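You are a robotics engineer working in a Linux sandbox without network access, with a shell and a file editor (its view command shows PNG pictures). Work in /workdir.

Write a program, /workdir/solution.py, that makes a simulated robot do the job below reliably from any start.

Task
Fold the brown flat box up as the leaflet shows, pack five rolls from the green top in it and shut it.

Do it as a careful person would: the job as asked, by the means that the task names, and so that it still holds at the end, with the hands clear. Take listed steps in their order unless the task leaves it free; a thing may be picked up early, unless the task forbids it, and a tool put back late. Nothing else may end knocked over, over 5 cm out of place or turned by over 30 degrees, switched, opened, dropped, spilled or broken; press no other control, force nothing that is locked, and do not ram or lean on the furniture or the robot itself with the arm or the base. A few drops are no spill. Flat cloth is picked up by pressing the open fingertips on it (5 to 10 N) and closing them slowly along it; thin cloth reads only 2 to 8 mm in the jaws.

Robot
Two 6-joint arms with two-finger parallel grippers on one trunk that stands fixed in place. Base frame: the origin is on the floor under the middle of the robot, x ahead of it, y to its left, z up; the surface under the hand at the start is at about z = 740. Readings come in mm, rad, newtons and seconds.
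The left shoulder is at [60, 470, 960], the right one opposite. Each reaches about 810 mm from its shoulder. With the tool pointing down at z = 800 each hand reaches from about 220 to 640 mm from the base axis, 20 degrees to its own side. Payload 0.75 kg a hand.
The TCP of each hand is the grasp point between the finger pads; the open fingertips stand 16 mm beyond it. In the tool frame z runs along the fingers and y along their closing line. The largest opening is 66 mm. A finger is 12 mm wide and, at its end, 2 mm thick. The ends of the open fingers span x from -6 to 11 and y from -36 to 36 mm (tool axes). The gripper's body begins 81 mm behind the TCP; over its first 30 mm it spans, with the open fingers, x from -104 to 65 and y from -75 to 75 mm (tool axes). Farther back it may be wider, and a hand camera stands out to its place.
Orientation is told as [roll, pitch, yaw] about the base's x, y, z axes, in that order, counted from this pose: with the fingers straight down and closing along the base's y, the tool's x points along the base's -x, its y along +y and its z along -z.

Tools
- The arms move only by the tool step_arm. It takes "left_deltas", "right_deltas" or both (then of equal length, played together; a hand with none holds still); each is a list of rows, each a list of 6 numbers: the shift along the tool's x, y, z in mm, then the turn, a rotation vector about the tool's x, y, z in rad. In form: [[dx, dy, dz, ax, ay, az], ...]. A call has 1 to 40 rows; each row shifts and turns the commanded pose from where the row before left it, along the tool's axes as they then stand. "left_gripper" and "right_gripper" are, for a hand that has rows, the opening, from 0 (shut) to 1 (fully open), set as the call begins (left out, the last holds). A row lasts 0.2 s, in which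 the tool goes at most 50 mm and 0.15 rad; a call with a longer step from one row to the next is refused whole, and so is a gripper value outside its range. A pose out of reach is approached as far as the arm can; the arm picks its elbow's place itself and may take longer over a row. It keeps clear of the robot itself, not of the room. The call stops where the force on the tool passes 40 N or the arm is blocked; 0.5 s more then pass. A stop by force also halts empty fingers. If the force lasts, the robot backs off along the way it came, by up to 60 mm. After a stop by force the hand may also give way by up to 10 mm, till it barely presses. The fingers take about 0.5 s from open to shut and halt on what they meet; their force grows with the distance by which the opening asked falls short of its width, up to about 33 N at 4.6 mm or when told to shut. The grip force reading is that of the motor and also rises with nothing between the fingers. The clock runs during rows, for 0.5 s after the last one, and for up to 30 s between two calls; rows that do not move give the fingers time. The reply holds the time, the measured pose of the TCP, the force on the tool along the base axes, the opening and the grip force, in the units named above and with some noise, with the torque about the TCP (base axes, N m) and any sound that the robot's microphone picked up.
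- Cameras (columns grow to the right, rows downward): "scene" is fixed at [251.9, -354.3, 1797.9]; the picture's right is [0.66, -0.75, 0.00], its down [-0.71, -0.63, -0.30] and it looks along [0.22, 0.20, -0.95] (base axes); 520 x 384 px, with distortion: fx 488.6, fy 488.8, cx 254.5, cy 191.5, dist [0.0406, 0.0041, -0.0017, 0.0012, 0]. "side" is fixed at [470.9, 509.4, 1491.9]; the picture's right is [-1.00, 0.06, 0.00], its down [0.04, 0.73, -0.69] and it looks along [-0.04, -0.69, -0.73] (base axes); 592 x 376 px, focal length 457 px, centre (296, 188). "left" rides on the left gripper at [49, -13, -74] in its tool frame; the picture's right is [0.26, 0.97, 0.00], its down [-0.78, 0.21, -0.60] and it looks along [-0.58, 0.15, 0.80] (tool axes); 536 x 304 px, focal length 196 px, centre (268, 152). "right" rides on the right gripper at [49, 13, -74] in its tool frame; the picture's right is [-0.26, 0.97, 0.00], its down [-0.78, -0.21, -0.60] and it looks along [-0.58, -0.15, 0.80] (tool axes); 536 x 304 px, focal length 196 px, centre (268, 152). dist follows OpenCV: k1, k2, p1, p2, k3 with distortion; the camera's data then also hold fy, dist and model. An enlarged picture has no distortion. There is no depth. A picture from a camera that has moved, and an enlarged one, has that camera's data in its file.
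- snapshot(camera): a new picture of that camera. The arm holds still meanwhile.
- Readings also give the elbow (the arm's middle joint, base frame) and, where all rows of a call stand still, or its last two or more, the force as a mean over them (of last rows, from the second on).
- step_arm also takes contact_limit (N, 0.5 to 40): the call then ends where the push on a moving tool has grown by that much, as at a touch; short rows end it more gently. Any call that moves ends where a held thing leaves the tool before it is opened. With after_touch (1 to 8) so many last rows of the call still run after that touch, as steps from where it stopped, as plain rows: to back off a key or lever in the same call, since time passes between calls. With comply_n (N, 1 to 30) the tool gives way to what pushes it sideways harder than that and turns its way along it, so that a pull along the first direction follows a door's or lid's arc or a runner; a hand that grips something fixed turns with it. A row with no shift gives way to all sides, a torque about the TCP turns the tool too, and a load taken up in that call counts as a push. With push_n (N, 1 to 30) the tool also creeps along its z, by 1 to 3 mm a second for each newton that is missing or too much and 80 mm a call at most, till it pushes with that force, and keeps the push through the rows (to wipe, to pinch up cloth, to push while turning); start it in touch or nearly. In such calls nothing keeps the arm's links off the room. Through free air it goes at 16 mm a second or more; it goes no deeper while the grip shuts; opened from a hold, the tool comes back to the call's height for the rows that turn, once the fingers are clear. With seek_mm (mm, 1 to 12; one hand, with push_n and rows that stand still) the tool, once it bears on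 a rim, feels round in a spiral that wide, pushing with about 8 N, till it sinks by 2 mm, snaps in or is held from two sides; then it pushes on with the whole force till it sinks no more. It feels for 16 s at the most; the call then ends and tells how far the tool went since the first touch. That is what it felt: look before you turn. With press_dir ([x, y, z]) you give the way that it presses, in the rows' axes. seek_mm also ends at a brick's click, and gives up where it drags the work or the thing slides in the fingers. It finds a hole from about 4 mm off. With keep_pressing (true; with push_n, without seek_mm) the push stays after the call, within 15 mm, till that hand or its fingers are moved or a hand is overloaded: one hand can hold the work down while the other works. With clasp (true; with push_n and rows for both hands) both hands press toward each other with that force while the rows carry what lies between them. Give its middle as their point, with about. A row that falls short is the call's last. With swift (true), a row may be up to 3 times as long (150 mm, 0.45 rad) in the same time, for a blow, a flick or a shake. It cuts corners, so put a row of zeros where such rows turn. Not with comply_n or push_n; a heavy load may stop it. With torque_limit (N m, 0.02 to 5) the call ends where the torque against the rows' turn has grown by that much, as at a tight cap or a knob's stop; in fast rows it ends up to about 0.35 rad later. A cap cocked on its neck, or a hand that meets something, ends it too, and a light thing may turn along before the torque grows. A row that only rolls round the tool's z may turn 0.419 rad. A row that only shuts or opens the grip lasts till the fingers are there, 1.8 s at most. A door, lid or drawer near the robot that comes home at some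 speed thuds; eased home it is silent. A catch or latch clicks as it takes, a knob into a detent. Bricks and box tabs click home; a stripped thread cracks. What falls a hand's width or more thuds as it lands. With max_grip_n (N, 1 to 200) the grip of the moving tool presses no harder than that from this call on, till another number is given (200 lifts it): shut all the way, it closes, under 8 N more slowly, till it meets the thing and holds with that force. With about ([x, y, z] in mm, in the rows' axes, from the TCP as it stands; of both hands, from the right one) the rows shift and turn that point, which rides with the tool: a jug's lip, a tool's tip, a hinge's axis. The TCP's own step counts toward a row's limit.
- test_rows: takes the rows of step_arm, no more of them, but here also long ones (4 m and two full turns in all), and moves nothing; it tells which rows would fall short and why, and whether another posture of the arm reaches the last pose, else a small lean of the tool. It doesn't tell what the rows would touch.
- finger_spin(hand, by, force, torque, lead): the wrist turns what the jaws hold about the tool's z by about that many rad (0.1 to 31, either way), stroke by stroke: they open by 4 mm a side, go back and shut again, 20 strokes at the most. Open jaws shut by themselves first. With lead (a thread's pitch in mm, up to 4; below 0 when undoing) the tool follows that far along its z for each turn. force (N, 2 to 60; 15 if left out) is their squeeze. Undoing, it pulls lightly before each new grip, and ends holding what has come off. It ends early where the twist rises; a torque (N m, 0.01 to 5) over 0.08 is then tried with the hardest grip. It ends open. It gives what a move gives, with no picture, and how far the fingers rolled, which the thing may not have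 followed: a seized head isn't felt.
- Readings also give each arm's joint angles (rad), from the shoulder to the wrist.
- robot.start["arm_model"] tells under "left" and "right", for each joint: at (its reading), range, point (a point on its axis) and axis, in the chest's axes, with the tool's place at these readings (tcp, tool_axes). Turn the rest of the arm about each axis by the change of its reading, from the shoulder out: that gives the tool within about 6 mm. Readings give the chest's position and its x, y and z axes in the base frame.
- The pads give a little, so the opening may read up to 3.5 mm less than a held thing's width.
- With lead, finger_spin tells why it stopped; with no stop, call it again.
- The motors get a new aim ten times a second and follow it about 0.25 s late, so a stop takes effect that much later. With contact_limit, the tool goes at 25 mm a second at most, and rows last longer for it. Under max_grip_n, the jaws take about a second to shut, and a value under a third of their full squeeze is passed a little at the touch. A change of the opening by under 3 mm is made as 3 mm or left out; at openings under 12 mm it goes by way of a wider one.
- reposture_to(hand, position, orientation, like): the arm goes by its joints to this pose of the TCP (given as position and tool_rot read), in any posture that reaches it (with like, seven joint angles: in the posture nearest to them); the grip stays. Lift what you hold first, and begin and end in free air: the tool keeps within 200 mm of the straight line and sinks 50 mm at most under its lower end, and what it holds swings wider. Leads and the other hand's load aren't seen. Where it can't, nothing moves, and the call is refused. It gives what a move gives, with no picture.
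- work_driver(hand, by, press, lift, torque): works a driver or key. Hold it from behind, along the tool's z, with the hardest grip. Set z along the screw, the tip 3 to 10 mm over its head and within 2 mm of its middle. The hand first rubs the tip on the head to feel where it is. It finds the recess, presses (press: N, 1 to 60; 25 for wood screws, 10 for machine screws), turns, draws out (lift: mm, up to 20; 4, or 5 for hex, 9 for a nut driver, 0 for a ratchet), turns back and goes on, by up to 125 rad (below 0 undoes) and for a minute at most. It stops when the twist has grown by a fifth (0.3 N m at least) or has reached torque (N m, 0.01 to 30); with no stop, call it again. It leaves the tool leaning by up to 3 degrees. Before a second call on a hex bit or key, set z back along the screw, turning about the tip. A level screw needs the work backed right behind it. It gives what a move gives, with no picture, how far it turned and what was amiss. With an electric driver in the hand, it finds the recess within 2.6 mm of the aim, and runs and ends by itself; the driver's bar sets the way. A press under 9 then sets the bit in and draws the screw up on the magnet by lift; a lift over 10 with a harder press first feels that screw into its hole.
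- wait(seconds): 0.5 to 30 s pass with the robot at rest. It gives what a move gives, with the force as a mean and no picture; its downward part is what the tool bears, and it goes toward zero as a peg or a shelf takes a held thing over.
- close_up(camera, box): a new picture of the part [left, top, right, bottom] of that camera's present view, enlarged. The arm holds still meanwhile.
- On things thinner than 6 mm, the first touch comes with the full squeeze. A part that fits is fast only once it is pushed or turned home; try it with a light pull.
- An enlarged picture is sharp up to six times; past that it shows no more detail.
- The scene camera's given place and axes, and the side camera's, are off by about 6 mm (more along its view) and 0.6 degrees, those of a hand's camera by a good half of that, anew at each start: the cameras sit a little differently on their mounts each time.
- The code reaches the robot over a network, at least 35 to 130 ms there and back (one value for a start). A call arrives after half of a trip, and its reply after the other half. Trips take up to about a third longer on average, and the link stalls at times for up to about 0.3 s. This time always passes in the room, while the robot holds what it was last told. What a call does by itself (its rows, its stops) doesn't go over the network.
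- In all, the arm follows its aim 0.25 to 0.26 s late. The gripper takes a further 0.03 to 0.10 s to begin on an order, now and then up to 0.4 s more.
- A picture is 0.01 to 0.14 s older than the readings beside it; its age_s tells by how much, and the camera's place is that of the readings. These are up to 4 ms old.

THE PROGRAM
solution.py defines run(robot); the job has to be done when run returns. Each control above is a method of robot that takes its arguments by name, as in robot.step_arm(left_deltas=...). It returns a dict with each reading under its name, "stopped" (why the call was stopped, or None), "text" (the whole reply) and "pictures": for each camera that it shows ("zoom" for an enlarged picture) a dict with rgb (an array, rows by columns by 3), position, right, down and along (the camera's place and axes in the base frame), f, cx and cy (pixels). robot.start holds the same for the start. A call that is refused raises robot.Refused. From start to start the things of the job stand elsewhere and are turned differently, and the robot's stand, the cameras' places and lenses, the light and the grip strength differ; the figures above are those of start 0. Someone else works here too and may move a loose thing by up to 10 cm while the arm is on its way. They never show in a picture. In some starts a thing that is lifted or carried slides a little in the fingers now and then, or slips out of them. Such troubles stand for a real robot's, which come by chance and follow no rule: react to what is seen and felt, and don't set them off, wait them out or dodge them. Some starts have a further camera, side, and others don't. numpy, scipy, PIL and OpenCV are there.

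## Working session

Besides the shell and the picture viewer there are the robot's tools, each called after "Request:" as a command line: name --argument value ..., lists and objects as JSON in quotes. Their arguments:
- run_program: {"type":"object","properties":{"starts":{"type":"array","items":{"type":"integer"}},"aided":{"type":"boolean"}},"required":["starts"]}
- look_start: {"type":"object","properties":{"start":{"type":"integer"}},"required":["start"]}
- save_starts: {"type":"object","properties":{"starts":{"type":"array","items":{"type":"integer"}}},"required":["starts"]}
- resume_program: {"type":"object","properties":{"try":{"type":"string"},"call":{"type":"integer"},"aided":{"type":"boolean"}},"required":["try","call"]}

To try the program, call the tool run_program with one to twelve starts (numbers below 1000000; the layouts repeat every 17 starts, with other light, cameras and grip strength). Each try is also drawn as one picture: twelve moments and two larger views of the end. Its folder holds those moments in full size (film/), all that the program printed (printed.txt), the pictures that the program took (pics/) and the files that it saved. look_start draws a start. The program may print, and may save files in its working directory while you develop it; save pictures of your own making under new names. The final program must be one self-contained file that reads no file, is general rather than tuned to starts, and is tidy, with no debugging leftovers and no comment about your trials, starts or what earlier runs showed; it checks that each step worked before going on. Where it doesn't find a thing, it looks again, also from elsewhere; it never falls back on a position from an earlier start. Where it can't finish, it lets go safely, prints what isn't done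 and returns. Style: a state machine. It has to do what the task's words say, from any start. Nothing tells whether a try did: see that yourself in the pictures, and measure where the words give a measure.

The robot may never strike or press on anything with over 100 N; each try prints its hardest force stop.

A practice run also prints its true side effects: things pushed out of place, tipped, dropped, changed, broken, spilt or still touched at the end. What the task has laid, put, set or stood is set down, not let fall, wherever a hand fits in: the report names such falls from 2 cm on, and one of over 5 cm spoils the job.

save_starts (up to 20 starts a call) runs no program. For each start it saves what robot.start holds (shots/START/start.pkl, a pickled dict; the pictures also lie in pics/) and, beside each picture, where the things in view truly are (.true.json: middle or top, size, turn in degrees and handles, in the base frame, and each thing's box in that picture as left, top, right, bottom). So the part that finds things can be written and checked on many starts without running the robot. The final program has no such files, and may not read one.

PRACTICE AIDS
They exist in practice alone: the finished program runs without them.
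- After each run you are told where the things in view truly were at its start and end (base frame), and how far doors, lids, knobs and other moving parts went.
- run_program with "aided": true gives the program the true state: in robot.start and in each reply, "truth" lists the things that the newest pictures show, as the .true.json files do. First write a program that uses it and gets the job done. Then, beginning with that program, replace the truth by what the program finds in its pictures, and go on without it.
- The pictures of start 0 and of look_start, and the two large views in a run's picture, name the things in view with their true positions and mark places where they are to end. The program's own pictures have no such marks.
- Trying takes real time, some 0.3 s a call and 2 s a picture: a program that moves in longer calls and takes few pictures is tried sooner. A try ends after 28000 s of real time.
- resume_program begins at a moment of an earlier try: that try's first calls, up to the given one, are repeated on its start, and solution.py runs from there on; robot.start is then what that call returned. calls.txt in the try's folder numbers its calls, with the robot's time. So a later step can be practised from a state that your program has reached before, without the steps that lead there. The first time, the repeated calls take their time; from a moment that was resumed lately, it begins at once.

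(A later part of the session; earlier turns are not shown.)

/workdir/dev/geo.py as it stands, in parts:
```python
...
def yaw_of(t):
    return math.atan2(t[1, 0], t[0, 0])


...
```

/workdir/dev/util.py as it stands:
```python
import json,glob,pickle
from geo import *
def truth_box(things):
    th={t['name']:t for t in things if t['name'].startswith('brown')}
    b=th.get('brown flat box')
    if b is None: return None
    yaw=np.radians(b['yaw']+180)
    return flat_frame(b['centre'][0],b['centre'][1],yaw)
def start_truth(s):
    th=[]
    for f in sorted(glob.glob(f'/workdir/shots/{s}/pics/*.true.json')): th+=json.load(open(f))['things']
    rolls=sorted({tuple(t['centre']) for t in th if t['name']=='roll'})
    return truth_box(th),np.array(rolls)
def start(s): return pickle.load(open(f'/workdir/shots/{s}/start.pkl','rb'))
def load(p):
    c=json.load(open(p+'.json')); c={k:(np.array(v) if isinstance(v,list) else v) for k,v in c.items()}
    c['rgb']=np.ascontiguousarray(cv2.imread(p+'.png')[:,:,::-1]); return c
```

```bash
cd /workdir/dev; for f in front front2 e21 e22 e23 e24 e25 e26 e27 lid e28 e29 build; do echo "#### $f"; cat $f.py; done
```

```text
#### front
from ear import *
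def xz(a): return vec(cos(a),0,sin(a))
def chain(b,lip,r):
    return 52.9*xz(b)+7*xz(b+lip/2)+r*xz(b+lip)+vec(0,0,ZP-0.8)
def angles3(rig):
    t=truth(rig.reply); return ' '.join(f'{brief(k)}={t[k]:.1f}' for k in ('front','rim','inner','near side','far side','near front ear','far front ear') if k in t)
def scoop_front(rig,a0=-12,top=132):
    W=rig.world; A=rig.arms[h]; b0=W.angle('front'); th=W.angle('rim')+W.angle('inner')
    g=min(chain(b0,th,50.5)[2]-1.5,22)
    def pose(H,b,lip,a,w,s):
        tip=chain(b,lip,50.5)+1.35*xz(b+lip-90)+g*xz(a-90)
        return jaws(H,tip-w*xz(a),a,w,s)
    need=lambda t:(g*math.tan(math.radians(90+a0-t))+2.7/max(sin(t-a0),0.3))
    w=min(need(b0+th)+14,66)
    print('SCOOP FRONT',round(b0),round(th),round(g),round(w))
    H,s=hover(rig,'front',lambda H,s,z:shift(0,0,z)@pose(H@shift(6,0,0),b0,th,a0,w,s),w,g+18)
    rig.move(h,[shift(0,0,g)@pose(H@shift(6,0,0),b0,th,a0,w,s),pose(H@shift(6,0,0),b0,th,a0,w,s)],step=12,settle=1); tell(rig,'astride '+angles3(rig),H,s,'inner')
    for t in np.linspace(b0+th,90+a0,4):
        w=need(t)
        rig.move(h,pose(H,b0,t-b0,a0,w,s),w-3 if t<89+a0 else 0,step=12,free=False); tell(rig,f't{t:.0f} w{w:.0f} '+angles3(rig),H,s,'inner')
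    w=2
    def go(path,press,label):
        rig.move(h,[pose(H,b,l,b+l-90,w,s) for b,l in path],free=False,press=press,step=10,twist=0.08); tell(rig,label+' '+angles3(rig),H,s,'inner')
    go([(b0,l) for l in np.linspace(90+a0-b0,top,6)],6,'lip')
    for b in (30,60,75,88):
        go([(b,140-b)],9,f'front{b}')
    go([(70,56),(46,62)],0,'back')
    rig.grip(h,30,rows=1); rig.move(h,A.pose@shift(0,0,-40)); tell(rig,'up '+angles3(rig),H,s,'inner'); sync(rig)
def roll_over(rig,r=36):
    W=rig.world; A=rig.arms[h]; b0=W.angle('front'); l0=W.angle('rim')+W.angle('inner')
    def pose(H,b,lip,a,w,s,off=0):
        d=b+lip; back=90+a+24.7
        corner=chain(b,lip,50.5)+1.35*xz(d-90)-(50.5-r)*xz(max(d,back))+off*xz(back-90)
        return jaws(H,corner+3*xz(a)*np.clip((195+a-d)/30,0,1),a,w,s)
    print('ROLL OVER',round(b0),round(l0))
    H,s=hover(rig,'front',lambda H,s,z:shift(0,0,z)@pose(H,b0,l0,25,66,s,12),66,25)
    rig.move(h,pose(H,b0,l0,25,66,s,6),step=12,settle=1); tell(rig,'at '+angles3(rig),H,s,'inner')
    for b,l,a,P in ((b0,l0,25,0),(55,85,22,4),(68,105,10,7),(80,125,0,9)):
        rig.move(h,pose(H,b,l,a,66,s),step=6,twist=0.06,free=False,press=P,at=-s*33); tell(rig,f'b{b:.0f} l{l:.0f} '+angles3(rig),H,s,'inner')
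    for b,l,P in ((84,130,9),(88,145,8),(90,160,6),(90,172,3),(90,180,2)):
        p=pose(H,b,l,0,66,s); inner=apply(inverse(H)@p,vec(TIP_X,-s*33,TIP_Z))
        w=chain(b,0,0)[0]-7*cos(b)+1.35-inner[0]
        rig.move(h,pose(H,b,l,0,w,s),w if l<180 else 0,step=5,free=False,press=P,at=-s*w/2,max_grip_n=30); tell(rig,f'b{b:.0f} l{l:.0f} w{w:.0f} '+angles3(rig),H,s,'inner')
    rig.grip(h,40,rows=1); tell(rig,'open '+angles3(rig),H,s,'inner'); rig.move(h,shift(0,0,70)@A.pose); tell(rig,'up '+angles3(rig),H,s,'inner'); sync(rig)
FLAP['front']=(52.9,0)
#### front2
from two import *
def lip_point(b,l,r,off=0):
    """on the lip's outer face, r from the rim's crease"""
    return 52.9*xz(b)+7*xz(b+min(0.75*l,90))+(r-7)*xz(b+l)+(1.35+off)*xz(b+l-90)
def front_up(rig):
    W=rig.world
    use('left'); A=rig.arms[h]; H=place(rig,'front'); s=best_sign(A,H)
    def outer(p,a=-35,w=66): return jaws(H,p-w*xz(a),a,w,s)
    T=lambda l:tell(rig,l+' '+angles3(rig),H,s,'front')
    travel(rig,outer(vec(135,0,50),-20),66); relook(rig); H=place(rig,'front')
    rig.move(h,[outer(vec(125,0,15),-20),outer(vec(118,0,4),-20)],step=12,settle=2); T('near')
    rig.move(h,outer(vec(116,0,-0.5),-20),step=2,free=False,press=3,at=s*33); T('down')
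    rig.move(h,outer(vec(104,0,-0.5),-20),step=3,free=False,press=3,at=s*33); T('push')
    rim=vec(52.9,0,0)
    for ls in ((5,10,15,25,35),(45,55,68)):
        rig.move(h,[outer(rim+np.interp(l,(10,70),(51,50))*xz(l),np.interp(l,(20,70),(-20,0))) for l in ls],step=3,free=False); T(f'l{ls[-1]}')
    rig.move(h,[outer(rim+53*xz(50),-10),outer(rim+62*xz(40),-15),outer(rim+72*xz(30),-25),outer(vec(128,0,12))],step=8,free=False); T('off'); relook(rig); H=place(rig,'front')
    l0=W.angle('rim')+W.angle('inner'); g=min((lip_point(0,l0,57.5)[2]-2)/sin(50),32)
    assert g>5
    def tip(b,l): return lip_point(b,l,57.5)-g*xz(max(b+l,50))
    rig.move(h,[outer(tip(0,l0)+vec(20,0,1)),outer(tip(0,l0)+vec(4,0,0))],step=10,settle=1); T(f'under g{g:.0f}')
    rig.move(h,[outer(tip(b,l)) for b,l in ((0,l0),(0,35),(5,50))],step=5,free=False); T('on')
    for path in (((10,45,20),(20,42,14)),((35,38,14),(50,36,14),(65,36,14),(80,36,14),(94,36,14))):
        rig.move(h,[outer(lip_point(*p)) for p in path],step=5,free=False); T(f'{path[-1]}')
    rig.move(h,[outer(lip_point(b,l,14)) for b,l in ((70,30),(50,25))]+[outer(lip_point(45,22,14,25))],step=10,free=False); T('off')
    sync(rig)
def side_pose(B,name,r,t,du=0,dz=0,v=-25):
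    k=1 if 'far' in name else -1
    R=turn_deg(EY,-k*(t-90))@hand_at((0,0,0),90,25,180)[:3,:3]
    return B@frame(R,vec(k*(106.5+r*cos(t)+du),v,r*sin(t)+dz)-R@vec(TIP_X,0,TIP_Z))
def hold_side(rig,name,t=94,press=0):
    use('right'); A=rig.arms[h]; B=rig.world.box()
    pose=lambda *a:side_pose(B,name,*a)
    up=A.pose.copy(); up[2,3]=max(up[2,3],TABLE_Z+90)
    rig.move(h,[up,pose(30,90,8,45)],44,step=25,max_grip_n=200)
    rig.move(h,pose(30,90,8),step=15,settle=1)
    rig.move(h,[pose(30,90,4),pose(30,t),pose(30,t)],0,free=False)
    if press: rig.move(h,pose(29.5,t),step=0.2,press=press)
    say(rig,'hold '+name,h)
def drop_side(rig,name):
    use('right'); B=rig.world.box()
    rig.move(h,side_pose(B,name,30,92),free=False); rig.grip(h,30,rows=1); rig.move(h,side_pose(B,name,30,90,0,50)); say(rig,'off',h)
def roll2(rig,r=33,u=-35):
    W=rig.world; b0=W.angle('front'); l0=W.angle('rim')+W.angle('inner')
    assert b0>30
    use('left'); A=rig.arms[h]
    H=place(rig,'front'); s=best_sign(A,H); H=H@shift(0,u*np.sign(H[0,1]),0)
    lean=max((-10,10),key=lambda l:jaws(H,(0,0,0),0,0,s,l)[0,2])
    T=lambda l:tell(rig,l+' '+angles3(rig),H,s,'front','left')
    def pose(p,a,w): return jaws(H,p+3*xz(a),a,w,s,lean)
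    rig.move(h,[shift(0,0,45)@A.pose,pose(lip_point(b0,l0,70,50),-48,40)])
    R=rig.arms['right']; p=W.tool('right',R.aim); rig.send('right',R.commands([shift(0,0,0.5)@p],0.2,0.1)+R.commands([shift(0,0,8)@p],3,0.1))
    hold_side(rig,'near side',press=7); use('left')
    rig.move(h,[pose(lip_point(b0,l0,r+5,30),-48,40),pose(lip_point(b0,l0,r,8),-48,40)],40,step=15,settle=1); T('at')
    for path,w in ((((b0,l0,-48),(65,25,-42),(85,30,-36)),40),(((92,40,-32),(92,60,-30)),50),(((92,82,-28),),50)):
        rig.move(h,[pose(lip_point(b,l,r),a,w) for b,l,a in path],w,step=4,free=False,settle=1,tolerance=2); T(f'{path[-1]} {lip_point(*path[-1][:2],r)}')
    mark(rig,'held')
    drop_side(rig,'near side'); hold_side(rig,'far side'); drop_side(rig,'far side')
    shot(rig,'set'); T('set')
    mark(rig,'set')
    use('left')
    for b,l,a in ((90,92,-25),(90,110,-20),(90,125,-15),(90,140,-10),(90,155,-6),(90,168,-3),(90,180,0)):
        p=lip_point(b,l,r+4); p=p+3*xz(a)*np.clip((150-l)/40,0,1); w=(1.35+45*cos(b)-p[0])/cos(a)
        rig.move(h,jaws(H,p,a,w,s,lean),w if l<180 else 0,step=4,twist=0.06,free=False,press=np.interp(l,(100,180),(4,2)),at=-s*w/2,max_grip_n=200); T(f'l{l:.0f} w{w:.0f} p{p[0]:.0f},{p[2]:.0f}')
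    rig.grip(h,40,rows=1); T('open'); rig.move(h,shift(0,0,70)@A.pose); T('up'); sync(rig)
#### e21
from front2 import *
def tuck_in(rig,u=-35):
    use('left'); A=rig.arms[h]
    H=place(rig,'front'); s=best_sign(A,H); H=H@shift(0,u*np.sign(H[0,1]),0)
    lean=max((-10,10),key=lambda l:jaws(H,(0,0,0),0,0,s,l)[0,2])
    T=lambda l:tell(rig,l+' '+angles3(rig),H,s,'front','left')
    for l,a,r,P in ((92,-25,38,4),(112,-20,40,6),(130,-12,43,7),(145,-5,47,7),(156,0,51,7),(168,2,52,5),(180,2,52,4)):
        p=lip_point(90,l,r); p=p+3*xz(a)*np.clip((150-l)/40,0,1); w=(1.35-p[0])/cos(a)
        rig.move(h,jaws(H,p,a,w,s,lean),w if l<180 else 0,step=4,twist=0.06,free=False,press=P,at=-s*w/2*(l<150),max_grip_n=200); T(f'l{l:.0f} w{w:.0f} p{p[0]:.0f},{p[2]:.0f}')
    print(rig.reply['text'][-300:])
    rig.grip(h,14,rows=2); T('open'); rig.grip(h,30,rows=1); T('open'); rig.move(h,shift(0,0,70)@A.pose); T('up'); sync(rig)
#### e22
from e21 import *
def click(rig,u,z=8):
    use('left'); A=rig.arms[h]
    H=place(rig,'front'); s=best_sign(A,H); H=H@shift(0,u*np.sign(H[0,1]),0)
    lean=max((-10,10),key=lambda l:jaws(H,(0,0,0),0,0,s,l)[0,2])
    T=lambda l:tell(rig,l+' '+angles3(rig),H,s,'front','left')
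    def pose(w,z,a=1,mid=-5): return jaws(H,vec(mid-w/2,0,z),a,w,s,lean)
    rig.move(h,pose(36,70),36,max_grip_n=200); rig.move(h,pose(36,z),step=15,settle=1); T('down')
    for k in range(1):
        rig.grip(h,0,rows=3); T('shut')
    rig.grip(h,30,rows=2); T('open'); rig.move(h,pose(30,70)); T('up')
def press_rim(rig,u):
    use('left'); A=rig.arms[h]
    H=place(rig,'front'); s=best_sign(A,H); H=H@shift(0,u*np.sign(H[0,1]),0)
    lean=max((-15,15),key=lambda l:jaws(H,(0,0,0),0,0,s,l)[0,2])
    T=lambda l:tell(rig,l+' '+angles3(rig),H,s,'front','left')
    def pose(z): return jaws(H,vec(-5,0,z),0,0,s,lean)
    rig.move(h,pose(70),0,max_grip_n=200); relook(rig); rig.move(h,pose(62),step=15,settle=2); T('over')
    rig.move(h,pose(57),step=3,free=False); T('touch')
    for P in (4,8,12,18,24):
        rig.move(h,pose(55-P/10),press=P,step=0.5); T(f'press{P}')
    print(rig.reply.keys())
    rig.move(h,pose(55),step=0.5); T('release')
    rig.move(h,pose(70)); T('up')
def click2(rig,u,z=8):
    use('left'); A=rig.arms[h]
    H=place(rig,'front'); s=best_sign(A,H); H=H@shift(0,u*np.sign(H[0,1]),0)
    lean=max((-10,10),key=lambda l:jaws(H,(0,0,0),0,0,s,l)[0,2])
    def T(l):
        tell(rig,l+' '+angles3(rig),H,s,'front','left'); print('   ',{k:v for k,v in rig.reply.items() if k not in KEYS})
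    KEYS=set(rig.reply)
    def pose(w,z,a=1,mid=-5): return jaws(H,vec(mid-w/2,0,z),a,w,s,lean)
    rig.move(h,pose(36,70),36,max_grip_n=200); rig.move(h,pose(36,z),step=15,settle=1); T('down')
    rig.grip(h,0,rows=3); T('shut')
    for n in (12,7,4,2,1):
        rig.grip(h,0,rows=5,max_grip_n=n); T(f'n{n}')
    rig.grip(h,30,rows=2); T('open')
    for n in (2,4,7):
        rig.grip(h,0,rows=5,max_grip_n=n); T(f'n{n}')
        rig.move(h,pose(10,z-4),step=1,free=False); T('down')
        rig.grip(h,20,rows=2); rig.move(h,pose(10,z),free=False); T('open')
    rig.move(h,pose(30,70)); T('up')
def click3(rig,hand,u,z=30,rolls=(-6,0,6,12,18,24),ln=10):
    use(hand); A=rig.arms[h]
    H=place(rig,'front'); s=best_sign(A,H); H=H@shift(0,u*np.sign(H[0,1]),0)
    lean=max((-ln,ln),key=lambda l:jaws(H,(0,0,0),0,0,s,l)[0,2])
    def T(l):
        tell(rig,l+' '+angles3(rig),H,s,'front',hand); print('   ',{k:v for k,v in rig.reply.items() if k not in KEYS and 'joints allow' not in k})
    KEYS=set(rig.reply)
    def pose(w,z,a=0,mid=-3.5): return jaws(H,vec(mid,0,z)-w/2*xz(a),a,w,s,lean)
    a=rolls[0]
    rig.move(h,pose(36,70,a),36,max_grip_n=200); rig.move(h,pose(36,z,a),step=15,settle=1); T('down')
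    rig.grip(h,0,rows=3); T('shut')
    for a in rolls[1:]:
        rig.move(h,pose(10,z,a),twist=0.03,press=6); T(f'a{a}')
    rig.grip(h,40,rows=2); T('open')
    rig.move(h,pose(30,70,a)); T('up')
#### e23
from e22 import *
def front_pose(B,s,w,z,a=0,u=-40,ln=22):
    H=B@hinge_frame('front',{}); H=H@shift(0,u*np.sign(hinge_frame('front',{})[0,1]),0)
    lean=max((-ln,ln),key=lambda l:jaws(H,(0,0,0),0,0,s,l)[0,2])
    return jaws(H,vec(-3.5,0,z)-w/2*xz(a),a,w,s,lean)
def hold_front(rig,goal=None):
    use('left'); A=rig.arms[h]; W=rig.world; s=best_sign(A,place(rig,'front')); B=W.box()
    travel(rig,front_pose(B,s,40,75),40,z=830,max_grip_n=200); relook(rig); B=W.box()
    rig.move(h,front_pose(B,s,40,15),step=15,settle=1); rig.grip(h,0)
    if goal is not None:
        rig.move(h,[front_pose(between(B,goal,k),s,9,16) for k in (0.3,0.6,1)],step=15,settle=1,free=False); W.x[POSE]=*goal[:2,3],yaw_of(goal)
    say(rig,'front held','left')
def let_front(rig):
    use('left'); A=rig.arms[h]; W=rig.world; s=best_sign(A,place(rig,'front')); B=W.box()
    rig.grip(h,36); rig.move(h,front_pose(B,s,36,90))
def wing(rig,name,end):
    W=rig.world; use('right')
    for k in range(6):
        if W.angle(name)>=16: break
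        lever(rig,name)
    scoop(rig,name)
    mark(rig,name+' scooped')
    if end: crease(rig,name,end=end,force=18)
#### e24
from e23 import *
def trial(rig,name,pre,dur,N,amax=9):
    W=rig.world; A=rig.arms[h]; L=FLAP[name][0]
    d=min(61-span(L,0,0,0)[0],12); w=min(span(L,d,0,0)[0]+5,66)
    H,s=land(rig,name,d,w,14,-2.4,30,0.25)
    rig.grip(h,w-12,rows=1,max_grip_n=N)
    w0=A.width; d=-inner_tip(rig,H,s)[0]; P=pin_force(H)+2; g0=rig.reply[h+'_grasp_force']; b0=np.array(truth(rig.reply).get('box',(0,0)))[:2]
    cmds=A.commands([jaws(H,(-d-pre,0,ZP),-2.4,w0,s)],2,0.025,P,-s*w0/4) if pre else []
    rig.send(h,cmds+A.commands([jaws(H,(-d-pre-dur,0,ZP),amax,w0,s)],5,0.025,P,-s*w0/2))
    t=truth(rig.reply); F=H[:3,:3].T@A.force; T=inverse(H)@A.pose; e=T[:3,1]*s
    print(f'RES {name:10s} pre{pre} dur{dur} N{N}: th={t.get(name)} a{np.degrees(np.arctan2(e[2],e[0])):.0f} w{w0:.1f}>{A.width:.1f} g{g0:.0f}>{rig.reply[h+"_grasp_force"]:.0f} F{F[0]:.0f},{F[2]:.0f} in{inner_tip(rig,H,s)[::2]} moved',H[:2,0]@(np.array(t.get('box',(0,0)))[:2]-b0))
    d=-inner_tip(rig,H,s)[0]
    rig.send(h,A.commands([jaws(H,(-d,0,ZP),3,66,s)],25,0.14,2,-s*33)+A.commands([jaws(H,(-d,0,5),3,66,s)],5,0.1)+A.commands([jaws(H,(-d,0,40),3,66,s)],25,0.1),66,max_grip_n=200)
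#### e25
from e24 import *
def lever(rig,name,top=34,pre=3,dur=4):
    W=rig.world; A=rig.arms[h]; L=FLAP[name][0]; th=max(W.angle(name),0)
    d=min(61-span(L,0,th,0)[0],18 if th>8 else 12); w=min(span(L,d,th,0)[0]+5,66)
    print('LEVER',name,round(th),round(d))
    H,s=land(rig,name,d,w,14,-2.4 if th<6 else -1.5,max(L*sin(th)+14,30),0.25 if th<6 else 0.45)
    rig.grip(h,w-14,rows=1,max_grip_n=8); tell(rig,'grip',H,s,name)
    w0=A.width; d=-inner_tip(rig,H,s)[0]; P=pin_force(H)+2
    rig.send(h,A.commands([jaws(H,(-d-pre,0,ZP),-2.4,w0,s)],2,0.025,P,-s*w0/4)+A.commands([jaws(H,(-d-pre-dur/2,0,ZP),16,w0-1-th/8,s)],5,0.03,P,-s*w0/2)); tell(rig,'half',H,s,name)
    rig.move(h,jaws(H,(-d-pre-dur,0,ZP),top,w0-3-th/4,s),w0-20,step=5,twist=0.035,press=P,at=-s*w0/2); tell(rig,'rolled',H,s,name)
    d=-inner_tip(rig,H,s)[0]; w=A.width
    rig.move(h,jaws(H,(-d,0,ZP),20,w,s),twist=0.09,step=9,press=6,at=-s*w/2)
    rig.send(h,A.commands([jaws(H,(-d,0,ZP),5,66,s)],25,0.14,2,-s*33)+A.commands([jaws(H,(-d,0,5),4,66,s)],5,0.1)
             +A.commands([jaws(H,(-d,0,L+12),4,66,s)],25,0.1),66,max_grip_n=200)
    tell(rig,'up',H,s,name); sync(rig)
#### e26
from e25 import *
def pre_raise(rig,top=78):
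    use('right'); W=rig.world; A=rig.arms[h]; th=W.angle('tuck')
    H=lambda g:W.box()@hinge_frame('tuck',{'back':g})
    s=best_sign(A,H(0))
    travel(rig,shift(0,0,45)@astride(H(0),30,th,-12,36,s),36,z=850,max_grip_n=200); relook(rig)
    rig.move(h,astride(H(0),28,th,-12,36,s),step=15,settle=1)
    rig.move(h,[astride(H(0),28,t,-12,2,s) for t in (th,70,78)],0,free=False); tell(rig,'grip',H(0),s,'tuck')
    def T(g,t,w=2): return astride(H(g)@shift(0,0,1.3),28,t,t-90,w,s)
    for gs in ((8,16,24,32),(40,48,56,64,71,top),(65,50,40)):
        rig.move(h,[T(g,np.interp(g,(0,top),(78,50))) for g in gs],step=20,free=False); say(rig,f'g{gs[-1]}')
    rig.grip(h,40,rows=1); rig.move(h,A.pose@shift(0,0,-60)); say(rig,'off'); sync(rig)
def put_roll(rig,p,uv,along_u):
    use('left'); A=rig.arms[h]; B=rig.world.box()
    G=min((B@hand_at((*uv,20+2.7),k,0) for k in ((90,-90) if along_u else (0,180))),key=lambda T:abs(joints_for(h,T)[5]))
    T=grasp_pose(A,vec(*p[:2],TABLE_Z+19)); tilt=math.degrees(math.acos(-T[2,2])); print('tilt',tilt)
    if tilt>1:
        move_roll(rig,'left',p,(400,230)); return put_roll(rig,(400,230),uv,along_u)
    T=T@shift(-TIP_X,0,0); G=G@shift(-TIP_X,0,0)
    travel(rig,shift(0,0,30)@T,66,z=840,settle=1,max_grip_n=200); rig.move(h,T,step=15,settle=1); rig.grip(h,0); print('roll w',A.width)
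    travel(rig,shift(0,0,55)@G,z=840,settle=1); rig.move(h,G,step=15,settle=1); rig.grip(h,59,rows=1); rig.move(h,shift(0,0,70)@G); say(rig,'put','left')
#### e27
from e29 import *
def run(robot):
  try:
    rig=begin(robot); W=rig.world
    lower_lid(rig)
  finally:
    dump(); print(' '*2600)
#### lid
from fold2 import *
def shut(rig):
    W=rig.world; R=rig.arms['right']; Lf=rig.arms['left']
    use('left'); sl=best_sign(Lf,place(rig,'front')); B=W.box()
    fp=lambda B,w,z:front_pose(B,sl,w,z,0,0,0)
    travel(rig,fp(B,30,75),30,z=830,max_grip_n=200); relook(rig); B=W.box()
    rig.move(h,fp(B,30,12),step=15,settle=1); rig.grip(h,0)
    def tilted(k): return B@about(vec(0,83,0),turn_deg(-EX,k))
    rig.move(h,[fp(tilted(k),9,12) for k in (5,10,15,21)],free=False,twist=0.06); say(rig,'tilted','left')
    use('right'); H=B@hinge_frame('back',{}); s=best_sign(R,H)
    T=lambda l:print(l,' '.join(f'{brief(k)}={v:.0f}' for k,v in sorted(truth(rig.reply).items()) if k in ('back','lid','tuck','near wing','far wing')),np.round(truth(rig.reply).get('box',(0,))),'R',inner_tip(rig,H,s)[::2],H[:3,:3].T[::2]@R.force,rig.reply.get('heard',''))
    def paddle(g,l,at=134,w=66,a=-45):
        tip=52.8*xz(g)+153.8*xz(g+l)+1.35*xz(g+l-90)-(153.8-at)*xz(max(g+l,114.7+a))
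        return jaws(H,tip+3.1*xz(a)*np.clip((160-g-l)/50,0,1),a,w,s)
    travel(rig,paddle(20,0,w=20)@shift(0,0,-50),20,z=880,max_grip_n=200); rig.move(h,paddle(20,0,w=20),step=20); T('under')
    rig.move(h,[paddle(g,l,w=20) for g,l in ((26,3),(32,6))],step=12,free=False); T('lifted')
    use('left'); rig.move(h,[fp(tilted(k),9,12) for k in (15,10,5,0)],free=False,twist=0.06,press=3); T('level'); use('right')
    for path,w in ((((42,9),(52,11)),40),(((62,12),(72,13)),66),(((82,14),(90,16)),66),(((90,26),(90,36)),66)):
        rig.move(h,[paddle(g,l,w=w) for g,l in path],w,step=14,free=False); T(f'{path[-1]}')
    shot(rig,'raised')
    use('left'); rig.grip(h,30,rows=1); Hf=place(rig,'front')
    def guide(v,z,a=-25): return jaws(Hf,vec(v-81.6,0,z-1.35)+3.1*xz(a),a,0,sl)
    rig.move(h,[fp(B,30,66),guide(125,85)]); rig.grip(h,0,rows=1); T('left off')
    use('right')
    for path in (((43,120),(50,100)),((56,80),(61,62)),((64,52),(66,48))):
        rig.move(h,[paddle(90,l,at) for l,at in path],step=8,free=False,settle=1); T(f'{path[-1]}')
    shot(rig,'low'); rig.look('left')
    mark(rig,'low')
    th=W.angle('tuck'); hinge=vec(-81.6+153.8*cos(24),54.2+153.8*sin(24))
    def edge(t): return hinge+45.1*vec(cos(24-t),sin(24-t))+vec(1.35,0)
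    use('left'); e=edge(th); rig.move(h,guide(e[0]+8,e[1]-12),step=10,settle=1); T('guide')
    for t in np.linspace(th,104,4)[1:]:
        e=edge(t); rig.move(h,guide(e[0],max(e[1]-12,62)),step=5,free=False,settle=1); T(f't{t:.0f} {e} L{(apply(inverse(B)@Lf.pose,[TIP_X,0,TIP_Z]))[1:]}')
    use('right')
    for l in (71,76,80):
        rig.move(h,paddle(90,l,48),step=2,free=False,settle=1,press=3,at=-s*33); T(f'l{l}')
    use('left'); rig.move(h,[guide(100,66),guide(130,100)],step=15); T('left off')
    use('right')
    for l,P in ((85,5),(90,8),(91,12)):
        rig.move(h,paddle(90,l,48),step=2,free=False,press=P,at=-s*33); T(f'l{l}')
    rig.send(h,R.commands([paddle(90,86,48)],1,0.1)+R.commands([paddle(90,86,48)@shift(0,0,-70)],20,0.1)); T('off')
    rig.robot.wait(seconds=10); shot(rig,'shut'); rig.grip(h,None); T('end')
#### e28
from lid import *
def sweep_ear(rig,name,end=168,r=45):
    use('right'); W=rig.world; A=rig.arms[h]; th=W.angle(name); O,X,Y=corner(name); B=W.box()
    way=lambda g:cos(g)*X+sin(g)*Y
    def pose(t,z=38,off=0):
        p=O+r*way(t)+(11+off)*way(t-90); return B@hand_at((p[0],p[1],z),90,20)@shift(-TIP_X,0,-TIP_Z)
    travel(rig,pose(th,70,12),0,z=830,max_grip_n=200); relook(rig); B=W.box()
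    rig.move(h,pose(th,off=10),step=15,settle=1); say(rig,'down')
    for ts in ((th,80,95,110),(125,140),(150,160),(end,),(end+6,)):
        rig.move(h,[pose(t) for t in ts],step=8,free=False); say(rig,f't{ts[-1]}')
    rig.move(h,[pose(t) for t in (150,130,110,90,70)]+[pose(70,80)],step=15,free=False); say(rig,'up'); sync(rig)
#### e29
from e28 import *
def both(rig,name):
    shot(rig,name+'a',centre=(0,0,50),half=140); t=truth(rig.seen); shot(rig,name+'b','side',(0,0,50),140); t.update(truth(rig.seen))
    print('   ',name,' '.join(f'{brief(k)}={v:.0f}' for k,v in sorted(t.items()) if k!='box' and ('back' in k or 'wing' in k or k in('lid','tuck'))),np.round(t.get('box',0)))
def paddle_at(H,s,g,l,at=134,w=66,a=-45):
    tip=52.8*xz(g)+153.8*xz(g+l)+1.35*xz(g+l-90)-(153.8-at)*xz(max(g+l,114.7+a))
    return jaws(H,tip+3.1*xz(a)*np.clip((160-g-l)/50,0,1),a,w,s)
def tipat(Hf,sl,v,z,a=-50): return jaws(Hf,vec(v-81.6,0,z-1.35)+3.1*xz(a),a,0,sl)
def raise_lid(rig):
    W=rig.world; R=rig.arms['right']; Lf=rig.arms['left']
    use('left'); sl=best_sign(Lf,place(rig,'front')); B=W.box()
    fp=lambda B,w,z:front_pose(B,sl,w,z,0,0,0)
    travel(rig,fp(B,30,75),30,z=830,max_grip_n=200); relook(rig); B=W.box()
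    use('right'); H=B@hinge_frame('back',{}); s=best_sign(R,H)
    paddle=lambda *a,**k:paddle_at(H,s,*a,**k)
    travel(rig,jaws(H,(250,0,40),-45,20,s),20,z=850,max_grip_n=200)
    use('left'); rig.move(h,fp(B,30,12),step=15,settle=1); rig.grip(h,0)
    def tilted(k): return B@about(vec(0,83,0),turn_deg(-EX,k))
    rig.move(h,[fp(tilted(k),9,12) for k in (5,10,17)],free=False,twist=0.06); say(rig,'tilted','left')
    use('right')
    rig.move(h,[paddle(14,0,w=20)]+[paddle(g,l,w=20) for g,l in ((20,2),(25,4))],step=16,free=False)
    use('left'); rig.move(h,[fp(tilted(k),9,12) for k in (12,6,0)],free=False,twist=0.06,press=3); say(rig,'level','left')
    rig.grip(h,30,rows=1); Hf=place(rig,'front')
    rig.move(h,[fp(B,30,66),tipat(Hf,sl,125,80,-35)]); relook(rig); print('box',W.x[POSE]); Hf=place(rig,'front')
    rig.move(h,[tipat(Hf,sl,100,42),tipat(Hf,sl,83,42)],0,step=12,settle=1); say(rig,'stop','left')
def lower_lid(rig):
    W=rig.world; R=rig.arms['right']; Lf=rig.arms['left']; B=W.box()
    H=B@hinge_frame('back',{}); s=best_sign(R,H); Hf=place(rig,'front'); sl=best_sign(Lf,Hf)
    paddle=lambda *a,**k:paddle_at(H,s,*a,**k)
    T=lambda l:print(l,' '.join(f'{brief(k)}={v:.0f}' for k,v in sorted(truth(rig.reply).items()) if k in ('back','lid','tuck','near wing','far wing')),np.round(truth(rig.reply).get('box',(0,))),'R',inner_tip(rig,H,s,R)[::2],H[:3,:3].T[::2]@R.force,'L',(apply(inverse(B)@Lf.pose,[TIP_X,0,TIP_Z]))[1:],rig.reply.get('heard',''))
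    use('right')
    for path in (((33,7),(42,9),(52,11)),((62,12),(72,12)),((82,12),(90,13))):
        rig.move(h,[paddle(g,l,w=np.interp(g,(25,55),(20,66))) for g,l in path],66,step=14,free=False); T(f'{path[-1]}')
    both(rig,'raised')
    for path in (((22,122),(29,100),(35,76)),((40,58),(46,53)),((54,47),(60,49)),((66,48),)):
        rig.move(h,[paddle(90,l,at) for l,at in path],step=8,free=False,settle=1); T(f'{path[-1]}')
    both(rig,'low'); rig.look('left')
    mark(rig,'low')
    th=W.angle('tuck')
    def face(phi,t,r,off=0): return vec(-81.6+153.8*cos(phi),54.2+153.8*sin(phi))+r*vec(cos(phi-t),sin(phi-t))+(1.35+off)*vec(-sin(phi-t),cos(phi-t))
    use('left'); rig.move(h,[tipat(Hf,sl,115,50),tipat(Hf,sl,115,105),tipat(Hf,sl,*face(24,th,32,10))],step=15,settle=1); T('guide')
    for ts in ((th,80,95),(112,)):
        rig.move(h,[tipat(Hf,sl,*face(24,t,32)) for t in ts],step=6,free=False,settle=1); T(f't{ts[-1]:.0f}')
    both(rig,'guided')
    for phi,t,r in ((20,110,30),(16,107,28),(12,103,23)):
        rig.move('right',paddle(90,90-phi,48),step=2,free=False,settle=1,press=3,at=-s*33)
        rig.move('left',tipat(Hf,sl,*face(phi,t,r)),step=4,free=False); T(f'phi{phi}')
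    both(rig,'in')
    use('left'); rig.move(h,[tipat(Hf,sl,100,68),tipat(Hf,sl,130,100)],step=15); T('left off')
    use('right')
    for l,P in ((84,5),(89,8)):
        rig.move(h,paddle(90,l,48),step=2,free=False,press=P,at=-s*33); T(f'l{l}')
    rig.send(h,R.commands([paddle(90,86,48)],1,0.1)+R.commands([paddle(90,86,48)@shift(0,0,-70)],20,0.1)); T('off')
    rig.robot.wait(seconds=10); both(rig,'shut'); rig.grip(h,None); T('end')
#### build
import sys,re,pickle,base64,zlib,glob
args=sys.argv[1:]; state=None
if args and '@' in args[-1]:
    run,label=args.pop().split('@'); d=glob.glob(f'/workdir/runs/{int(run):03d}_*')[0]
    m=pickle.load(open(d+'/marks.pkl','rb'))[label]; print('resume',d.split('/')[-1],m['call'])
    state=base64.b64encode(zlib.compress(pickle.dumps(m))).decode()
if args[0]=='+': args=['geo','vis','rob0','world','arm','dbg','fold0']+args[1:]
out=[]
for f in args:
    s=open('/workdir/dev/'+f+'.py').read()
    s=re.sub(r'^from \w+ import \*\n','',s,flags=re.M)
    out.append(s.strip('\n')+'\n')
open('/workdir/solution.py','w').write('\n\n'.join(out)+f'\nSTATE={state!r}\n')
```

```bash
cd /workdir/dev; for f in e13 e14 e15 e16 e17 e18 e19 e20; do echo "#### $f"; cat $f.py; done; cat ../p.sh ../last.sh; ls ../runs | tail -5; ls ../runs/060* | head; du -sh ../runs; df -h /workdir
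```

```text
#### e13
from front import *
def run(robot):
  try:
    rig=begin(robot); W=rig.world
    goto_station(rig,flat_frame(420,-335,0))
    for k in range(6):
        if chain(W.angle('front'),W.angle('rim')+W.angle('inner'),50.5)[2]>15: break
        lever(rig,'inner'); print(angles3(rig))
    mark(rig,'lip')
    scoop_front(rig)
    mark(rig,'front')
    shot(rig,'front')
    roll_over(rig)
    shot(rig,'rolled')
  finally:
    dump(); print(' '*2600)
#### e14
from front import *
def run(robot):
  try:
    rig=begin(robot); W=rig.world; A=rig.arms[h]
    th=68; H=place(rig,'front'); s=best_sign(A,H)
    def pose(H,w,z): return shift(0,0,z)@jaws(H,chain(0,th,28)-w/2*xz(th-90),th-90,w,s)
    rig.move(h,[pose(H,30,80),pose(H,30,0)@shift(0,0,-40)],30); relook(rig); H=place(rig,'front')
    rig.move(h,pose(H,30,0),settle=1); rig.grip(h,0)
    for z in (0,10,20,35,50,80,120,170):
        rig.move(h,pose(H,2,z),free=False,step=8)
        r=rig.robot.snapshot(camera='side'); t=truth(r); r=rig.robot.snapshot(camera='scene'); t.update(truth(r))
        print(z,' '.join(f'{brief(k)}={t[k]:.1f}' for k in ('inner','rim','front','back','lid','tuck') if k in t),t.get('box'))
    for t in r['truth']:
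        if 'now' in t: print(t['name'][15:],t['centre'],t['pivot'],t['now'],t['shut_open'])
  finally:
    dump(); print(' '*2600)
#### e15
from two import *
def run(robot):
  try:
    rig=begin(robot); W=rig.world
    slide(rig,flat_frame(400,-260,0))
    rig.move('right',frame(DOWN,(350,-420,950)))
    calibrate_left(rig)
    for p,q in (((347,76),(300,260)),((447,82),(400,260)),((310,-24),(310,170)),((440,-20),(420,170))):
        move_roll(rig,'left',p,q)
    rig.move('left',frame(DOWN,(300,250,950)))
    slide(rig,flat_frame(385,-100,0))
    mark(rig,'B')
    front_job(rig)
    mark(rig,'rolled')
  finally:
    dump(); print(' '*2600)
#### e16
from two import *
def run(robot):
  try:
    rig=begin(robot); W=rig.world
    front_job(rig)
    roll_left(rig)
    mark(rig,'rolled')
  finally:
    dump(); print(' '*2600)
#### e17
from two import *
def side(rig,name,end):
    W=rig.world
    for k in range(6):
        if W.angle(name)>=13: break
        lever(rig,name)
    scoop(rig,name)
    crease(rig,name,end=end,force=18)
def run(robot):
  try:
    rig=begin(robot); W=rig.world
    side(rig,'near side',173)
    mark(rig,'near')
    side(rig,'far side',173)
    mark(rig,'sides')
  finally:
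    dump(); print(' '*2600)
#### e18
from front2 import *
def run(robot):
  try:
    rig=begin(robot); W=rig.world
    slide(rig,flat_frame(400,-280,0))
    rig.move('right',frame(DOWN,(350,-420,950)))
    calibrate_left(rig)
    for p,q in (((347,76),(300,290)),((447,82),(400,290)),((310,-24),(310,200)),((440,-20),(440,200))):
        move_roll(rig,'left',p,q)
    rig.move('left',frame(DOWN,(300,250,950)))
    slide(rig,flat_frame(385,-100,0))
    pin(rig,'right',0,-35,90)
    mark(rig,'B')
    front_up(rig)
    mark(rig,'raised')
  finally:
    dump(); print(' '*2600)
#### e19
from front2 import *
def run(robot):
  try:
    rig=begin(robot); W=rig.world
    front_up(rig)
    mark(rig,'raised')
    roll2(rig)
    mark(rig,'rolled')
  finally:
    dump(); print(' '*2600)
#### e20
from front2 import *
def run(robot):
  try:
    rig=begin(robot); W=rig.world
    roll2(rig)
    mark(rig,'rolled')
  finally:
    dump(); print(' '*2600)
#!/bin/bash
d=$(/workdir/last.sh); echo $d; grep -v '^ *$' $d/printed.txt | cut -c1-${2:-170} | tail -n +${1:-1}
#!/bin/bash
ls -d /workdir/runs/* | sort | tail -${1:-1}
056_start2
057_start2
058_start2
059_start2
060_start2
calls.txt
film
film.png
guideda.png
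guidedb.png
ina.png
inb.png
log.pkl
lowa.png
lowb.png
422M	../runs
Filesystem      Size  Used Avail Use% Mounted on
/dev/vda        252G  1.9G   80G   3% /
```

View /workdir/runs/060_start2/film.png

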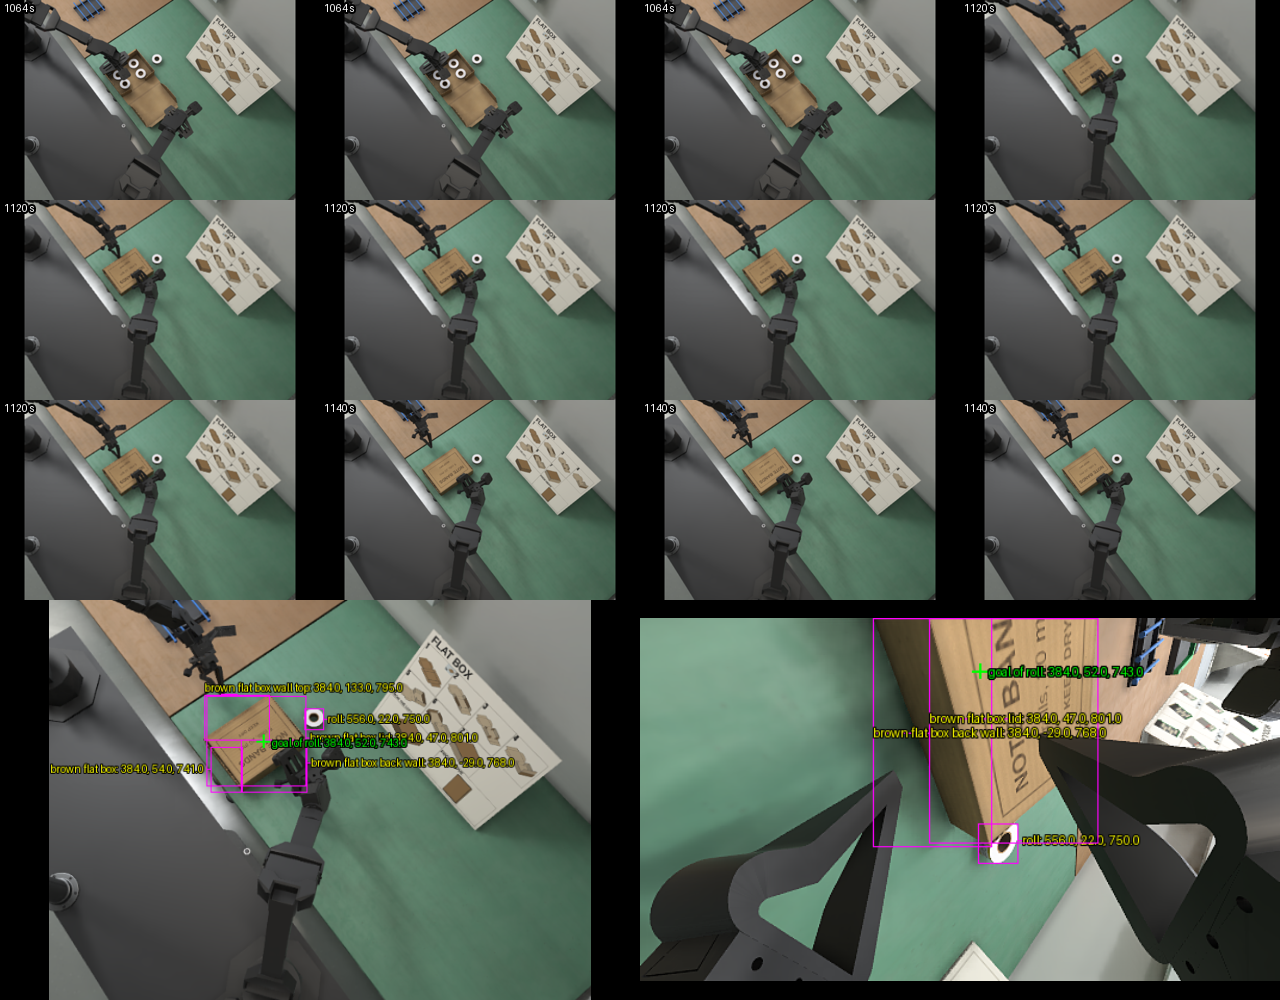

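```bash
cd /workdir; ls runs/060_start2 runs/060_start2/pics | head -60; ./p.sh; tail -5 runs/060_start2/calls.txt; python3 - <<'E'
import sys; sys.path.insert(0,'/workdir/dev')
from util import *
np.set_printoptions(linewidth=200,suppress=True,precision=0)
for s in range(17):
    b,r=start_truth(s); st=start(s)
    print(s,b[:2,3],round(np.degrees(yaw_of(b))),[tuple(int(v) for v in p[:2]) for p in r], 'scene',np.array(st['pictures']['scene']['position']), np.array(st['pictures']['side']['position']) if 'side' in st['pictures'] else None)
print(st.keys())
E
```

```text
runs/060_start2:
calls.txt
film
film.png
guideda.png
guidedb.png
ina.png
inb.png
log.pkl
lowa.png
lowb.png
marks.pkl
pics
printed.txt
raiseda.png
raisedb.png
shuta.png
shutb.png
solution.py

runs/060_start2/pics:
843_zoom.json
843_zoom.png
844_zoom.json
844_zoom.png
853_zoom.json
853_zoom.png
854_zoom.json
854_zoom.png
855_left.json
855_left.png
863_zoom.json
863_zoom.png
864_zoom.json
864_zoom.png
875_zoom.json
875_zoom.png
876_zoom.json
876_zoom.png
882_zoom.json
882_zoom.png
883_zoom.json
883_zoom.png
/workdir/runs/060_start2
(52, 11) FW=87 lid=23 NW=94 tuck=62 [386.  51. 742.   0.   0.] R [ 98.2 158.3] [ 3.  -6.3] L [83.4 39.9] 
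(72, 12) FW=87 lid=22 NW=94 tuck=62 [386.  51. 741.   0.   0.] R [ 34.8 179.6] [9.1 0.7] L [83.3 39.7] 
(90, 13) back=84 FW=87 lid=20 NW=94 tuck=62 [386.  51. 741.   0.   0.] R [-25.5 179.2] [10.3  0.7] L [83.3 39.8] 
    raised back=84 FW=87 lid=20 NW=94 tuck=62 [386.  51. 741.   0.   0.]
(35, 76) back=90 FW=87 lid=33 NW=94 [386.  51. 742.   0.   0.] R [-37.9 112.3] [8.8 3.5] L [83.  40.6] 
(46, 53) back=90 FW=87 lid=44 tuck=62 [386.  51. 741.   0.   0.] R [-37.9  92.3] [-0.7  4.8] L [82.9 40.9] 
(60, 49) back=90 FW=87 lid=59 tuck=62 [386.  51. 741.   0.   0.] R [-42.5  79.4] [-2.   5.4] L [82.9 40.6] 
(66, 48) back=90 FW=87 lid=64 tuck=62 [386.  51. 741.   0.   0.] R [-44.2  75.4] [0.7 5.3] L [82.9 40.8] 
    low back=90 FBE=90 FW=87 lid=64 NBE=90 tuck=62 [386.  51. 741.   0.   0.]
MARK low 773
guide back=90 FW=87 lid=65 tuck=62 [385.  51. 741.   0.   0.] R [-43.7  74.4] [1.3 4.6] L [ 91.3 103.4] 
t95 back=90 FW=87 lid=67 tuck=92 [385.  51. 741.   0.   0.] R [-43.3  73.5] [1.4 4.9] L [71.7 83.4] 
t112 back=89 FW=87 lid=68 tuck=105 [385.  51. 741.   0.   0.] R [-43.1  73. ] [1.4 5.5] L [63.2 82.9] 
    guided back=89 FBE=90 FW=87 lid=68 NBE=90 tuck=105 [385.  51. 741.   0.   0.]
phi20 back=86 FW=87 lid=75 tuck=98 [386.  52. 741.   0.   0.] R [-45.1  71.2] [-5.8 -6.4] L [66.6 73.7] 
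phi16 back=86 FW=87 lid=79 tuck=93 [385.  51. 741.   0.   0.] R [-45.2  67.7] [-2.7 -6.4] L [69.7 66.4] 
phi12 back=87 FW=88 lid=82 tuck=93 [384.  53. 741.   0.   0.] R [-47.1  64.1] [-3.6 -6.5] L [71.5 62.4] 
    in back=87 FBE=89 FW=88 lid=82 NBE=89 tuck=93 [384.  53. 741.   0.   0.]
left off back=87 FW=88 lid=82 tuck=93 [384.  54. 741.   0.   0.] R [-47.9  64.6] [-5.  -6.4] L [130.3  97. ] 
l84 back=87 FW=88 lid=88 tuck=91 [384.  54. 741.   0.   0.] R [-47.   58.2] [ 8.6 13.3] L [130.8  97.1] 
l89 back=89 FW=88 lid=86 tuck=93 [384.  54. 741.   0.   0.] R [-48.7  57.8] [ 8.3 19.5] L [130.9  97.3] 
off back=88 FW=88 lid=87 tuck=92 [384.  54. 741.   0.   0.] R [  1.5 107.6] [-8.1 -6. ] L [131.1  97.4] 
    shut back=88 FBE=90 FW=88 lid=87 NBE=90 tuck=92 [384.  54. 741.   0.   0.]
end back=88 FW=88 lid=87 tuck=92 [384.  54. 741.   0.   0.] R [  3.5 108.8] [-3.6 -5.2] L [131.5  98.8] 
796 1128.0 s step_arm
797 1138.6 s wait
798 1138.7 s close_up
799 1138.8 s close_up
800 1139.7 s step_arm
0 [ 449. -232.] 22 [(327, 9), (355, 140), (440, 27), (477, 123), (566, 120)] scene [ 252. -354. 1798.] [ 471.  509. 1492.]
1 [ 531. -317.] -1 [(351, 13), (433, 121), (490, -44), (556, 134), (578, -17)] scene [ 206.  197. 2117.] [ 280.  452. 1547.]
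2 [ 435. -249.] -1 [(310, -24), (347, 76), (440, -20), (447, 82), (556, 22)] scene [ 148. -483. 2096.] [ -84. -769. 1425.]
3 [ 439. -175.] 2 [(385, 89), (418, 168), (476, 84), (556, 180), (625, 83)] scene [ 320. -138. 1815.] [ 138. 1155. 1889.]
4 [ 448. -245.] 27 [(291, 26), (322, 142), (460, 256), (461, 38), (487, 123)] scene [   7. -161. 2159.] [  58.  440. 1580.]
5 [ 481. -305.] 17 [(361, -34), (390, 119), (437, -16), (506, 76), (592, -81)] scene [ 203. -305. 1819.] [ 746.  354. 1565.]
6 [ 450. -174.] -9 [(397, 75), (440, 222), (495, 76), (544, 189), (610, 74)] scene [ 277. -229. 1768.] [ 789. -537. 1608.]
7 [ 447. -117.] -42 [(321, 251), (328, 173), (431, 160), (539, 266), (559, 164)] scene [ 501.  -83. 1804.] [ -33.  408. 1513.]
8 [ 388. -252.] 2 [(309, 36), (358, 151), (452, 35), (493, 164), (541, 22)] scene [ 397. -320. 1788.] [-111.  365. 1334.]
9 [ 457. -232.] -15 [(289, 32), (297, -58), (327, 132), (394, 25), (534, 42)] scene [ 256. -247. 2153.] [-256.  687. 2148.]
10 [ 447. -235.] 24 [(316, 29), (349, 172), (445, 167), (456, 54), (530, 149)] scene [ 237. -534. 1788.] [ -38.  316. 1595.]
11 [ 411. -333.] 26 [(332, -74), (335, 18), (450, 52), (453, -73), (564, -101)] scene [ 701.    9. 2030.] [-116.  667. 1664.]
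12 [ 404. -219.] -12 [(298, -11), (339, 84), (433, 36), (454, 170), (556, 2)] scene [ 147. -465. 2076.] [ 134. -739. 1529.]
13 [ 479. -197.] -13 [(321, 63), (374, 164), (406, 54), (503, 81), (521, 210)] scene [   7. -372. 2092.] [ 768. -691. 1566.]
14 [ 433. -153.] -2 [(313, 135), (361, 245), (395, 122), (476, 227), (551, 142)] scene [ 162. -189. 1751.] [ 746.  546. 1408.]
15 [ 447. -162.] -5 [(272, 44), (274, 173), (390, 80), (490, 195), (491, 111)] scene [ 506. -110. 1778.] [ 121. -645. 1567.]
16 [ 516. -298.] -9 [(366, -48), (370, 103), (454, -17), (463, 67), (561, 12)] scene [  58. -480. 2107.] [ -94.  354. 1364.]
dict_keys(['stopped', 'text', 't', 'left_position', 'left_tool_rot', 'left_ft_force', 'left_ft_torque', 'left_width', 'left_grasp_force', 'left_joint angles', 'left_elbow', 'right_position', 'right_tool_rot', 'right_ft_force', 'right_ft_torque', 'right_width', 'right_grasp_force', 'right_joint angles', 'right_elbow', 'chest position', 'chest axes', 'pictures', 'arm_model'])
```

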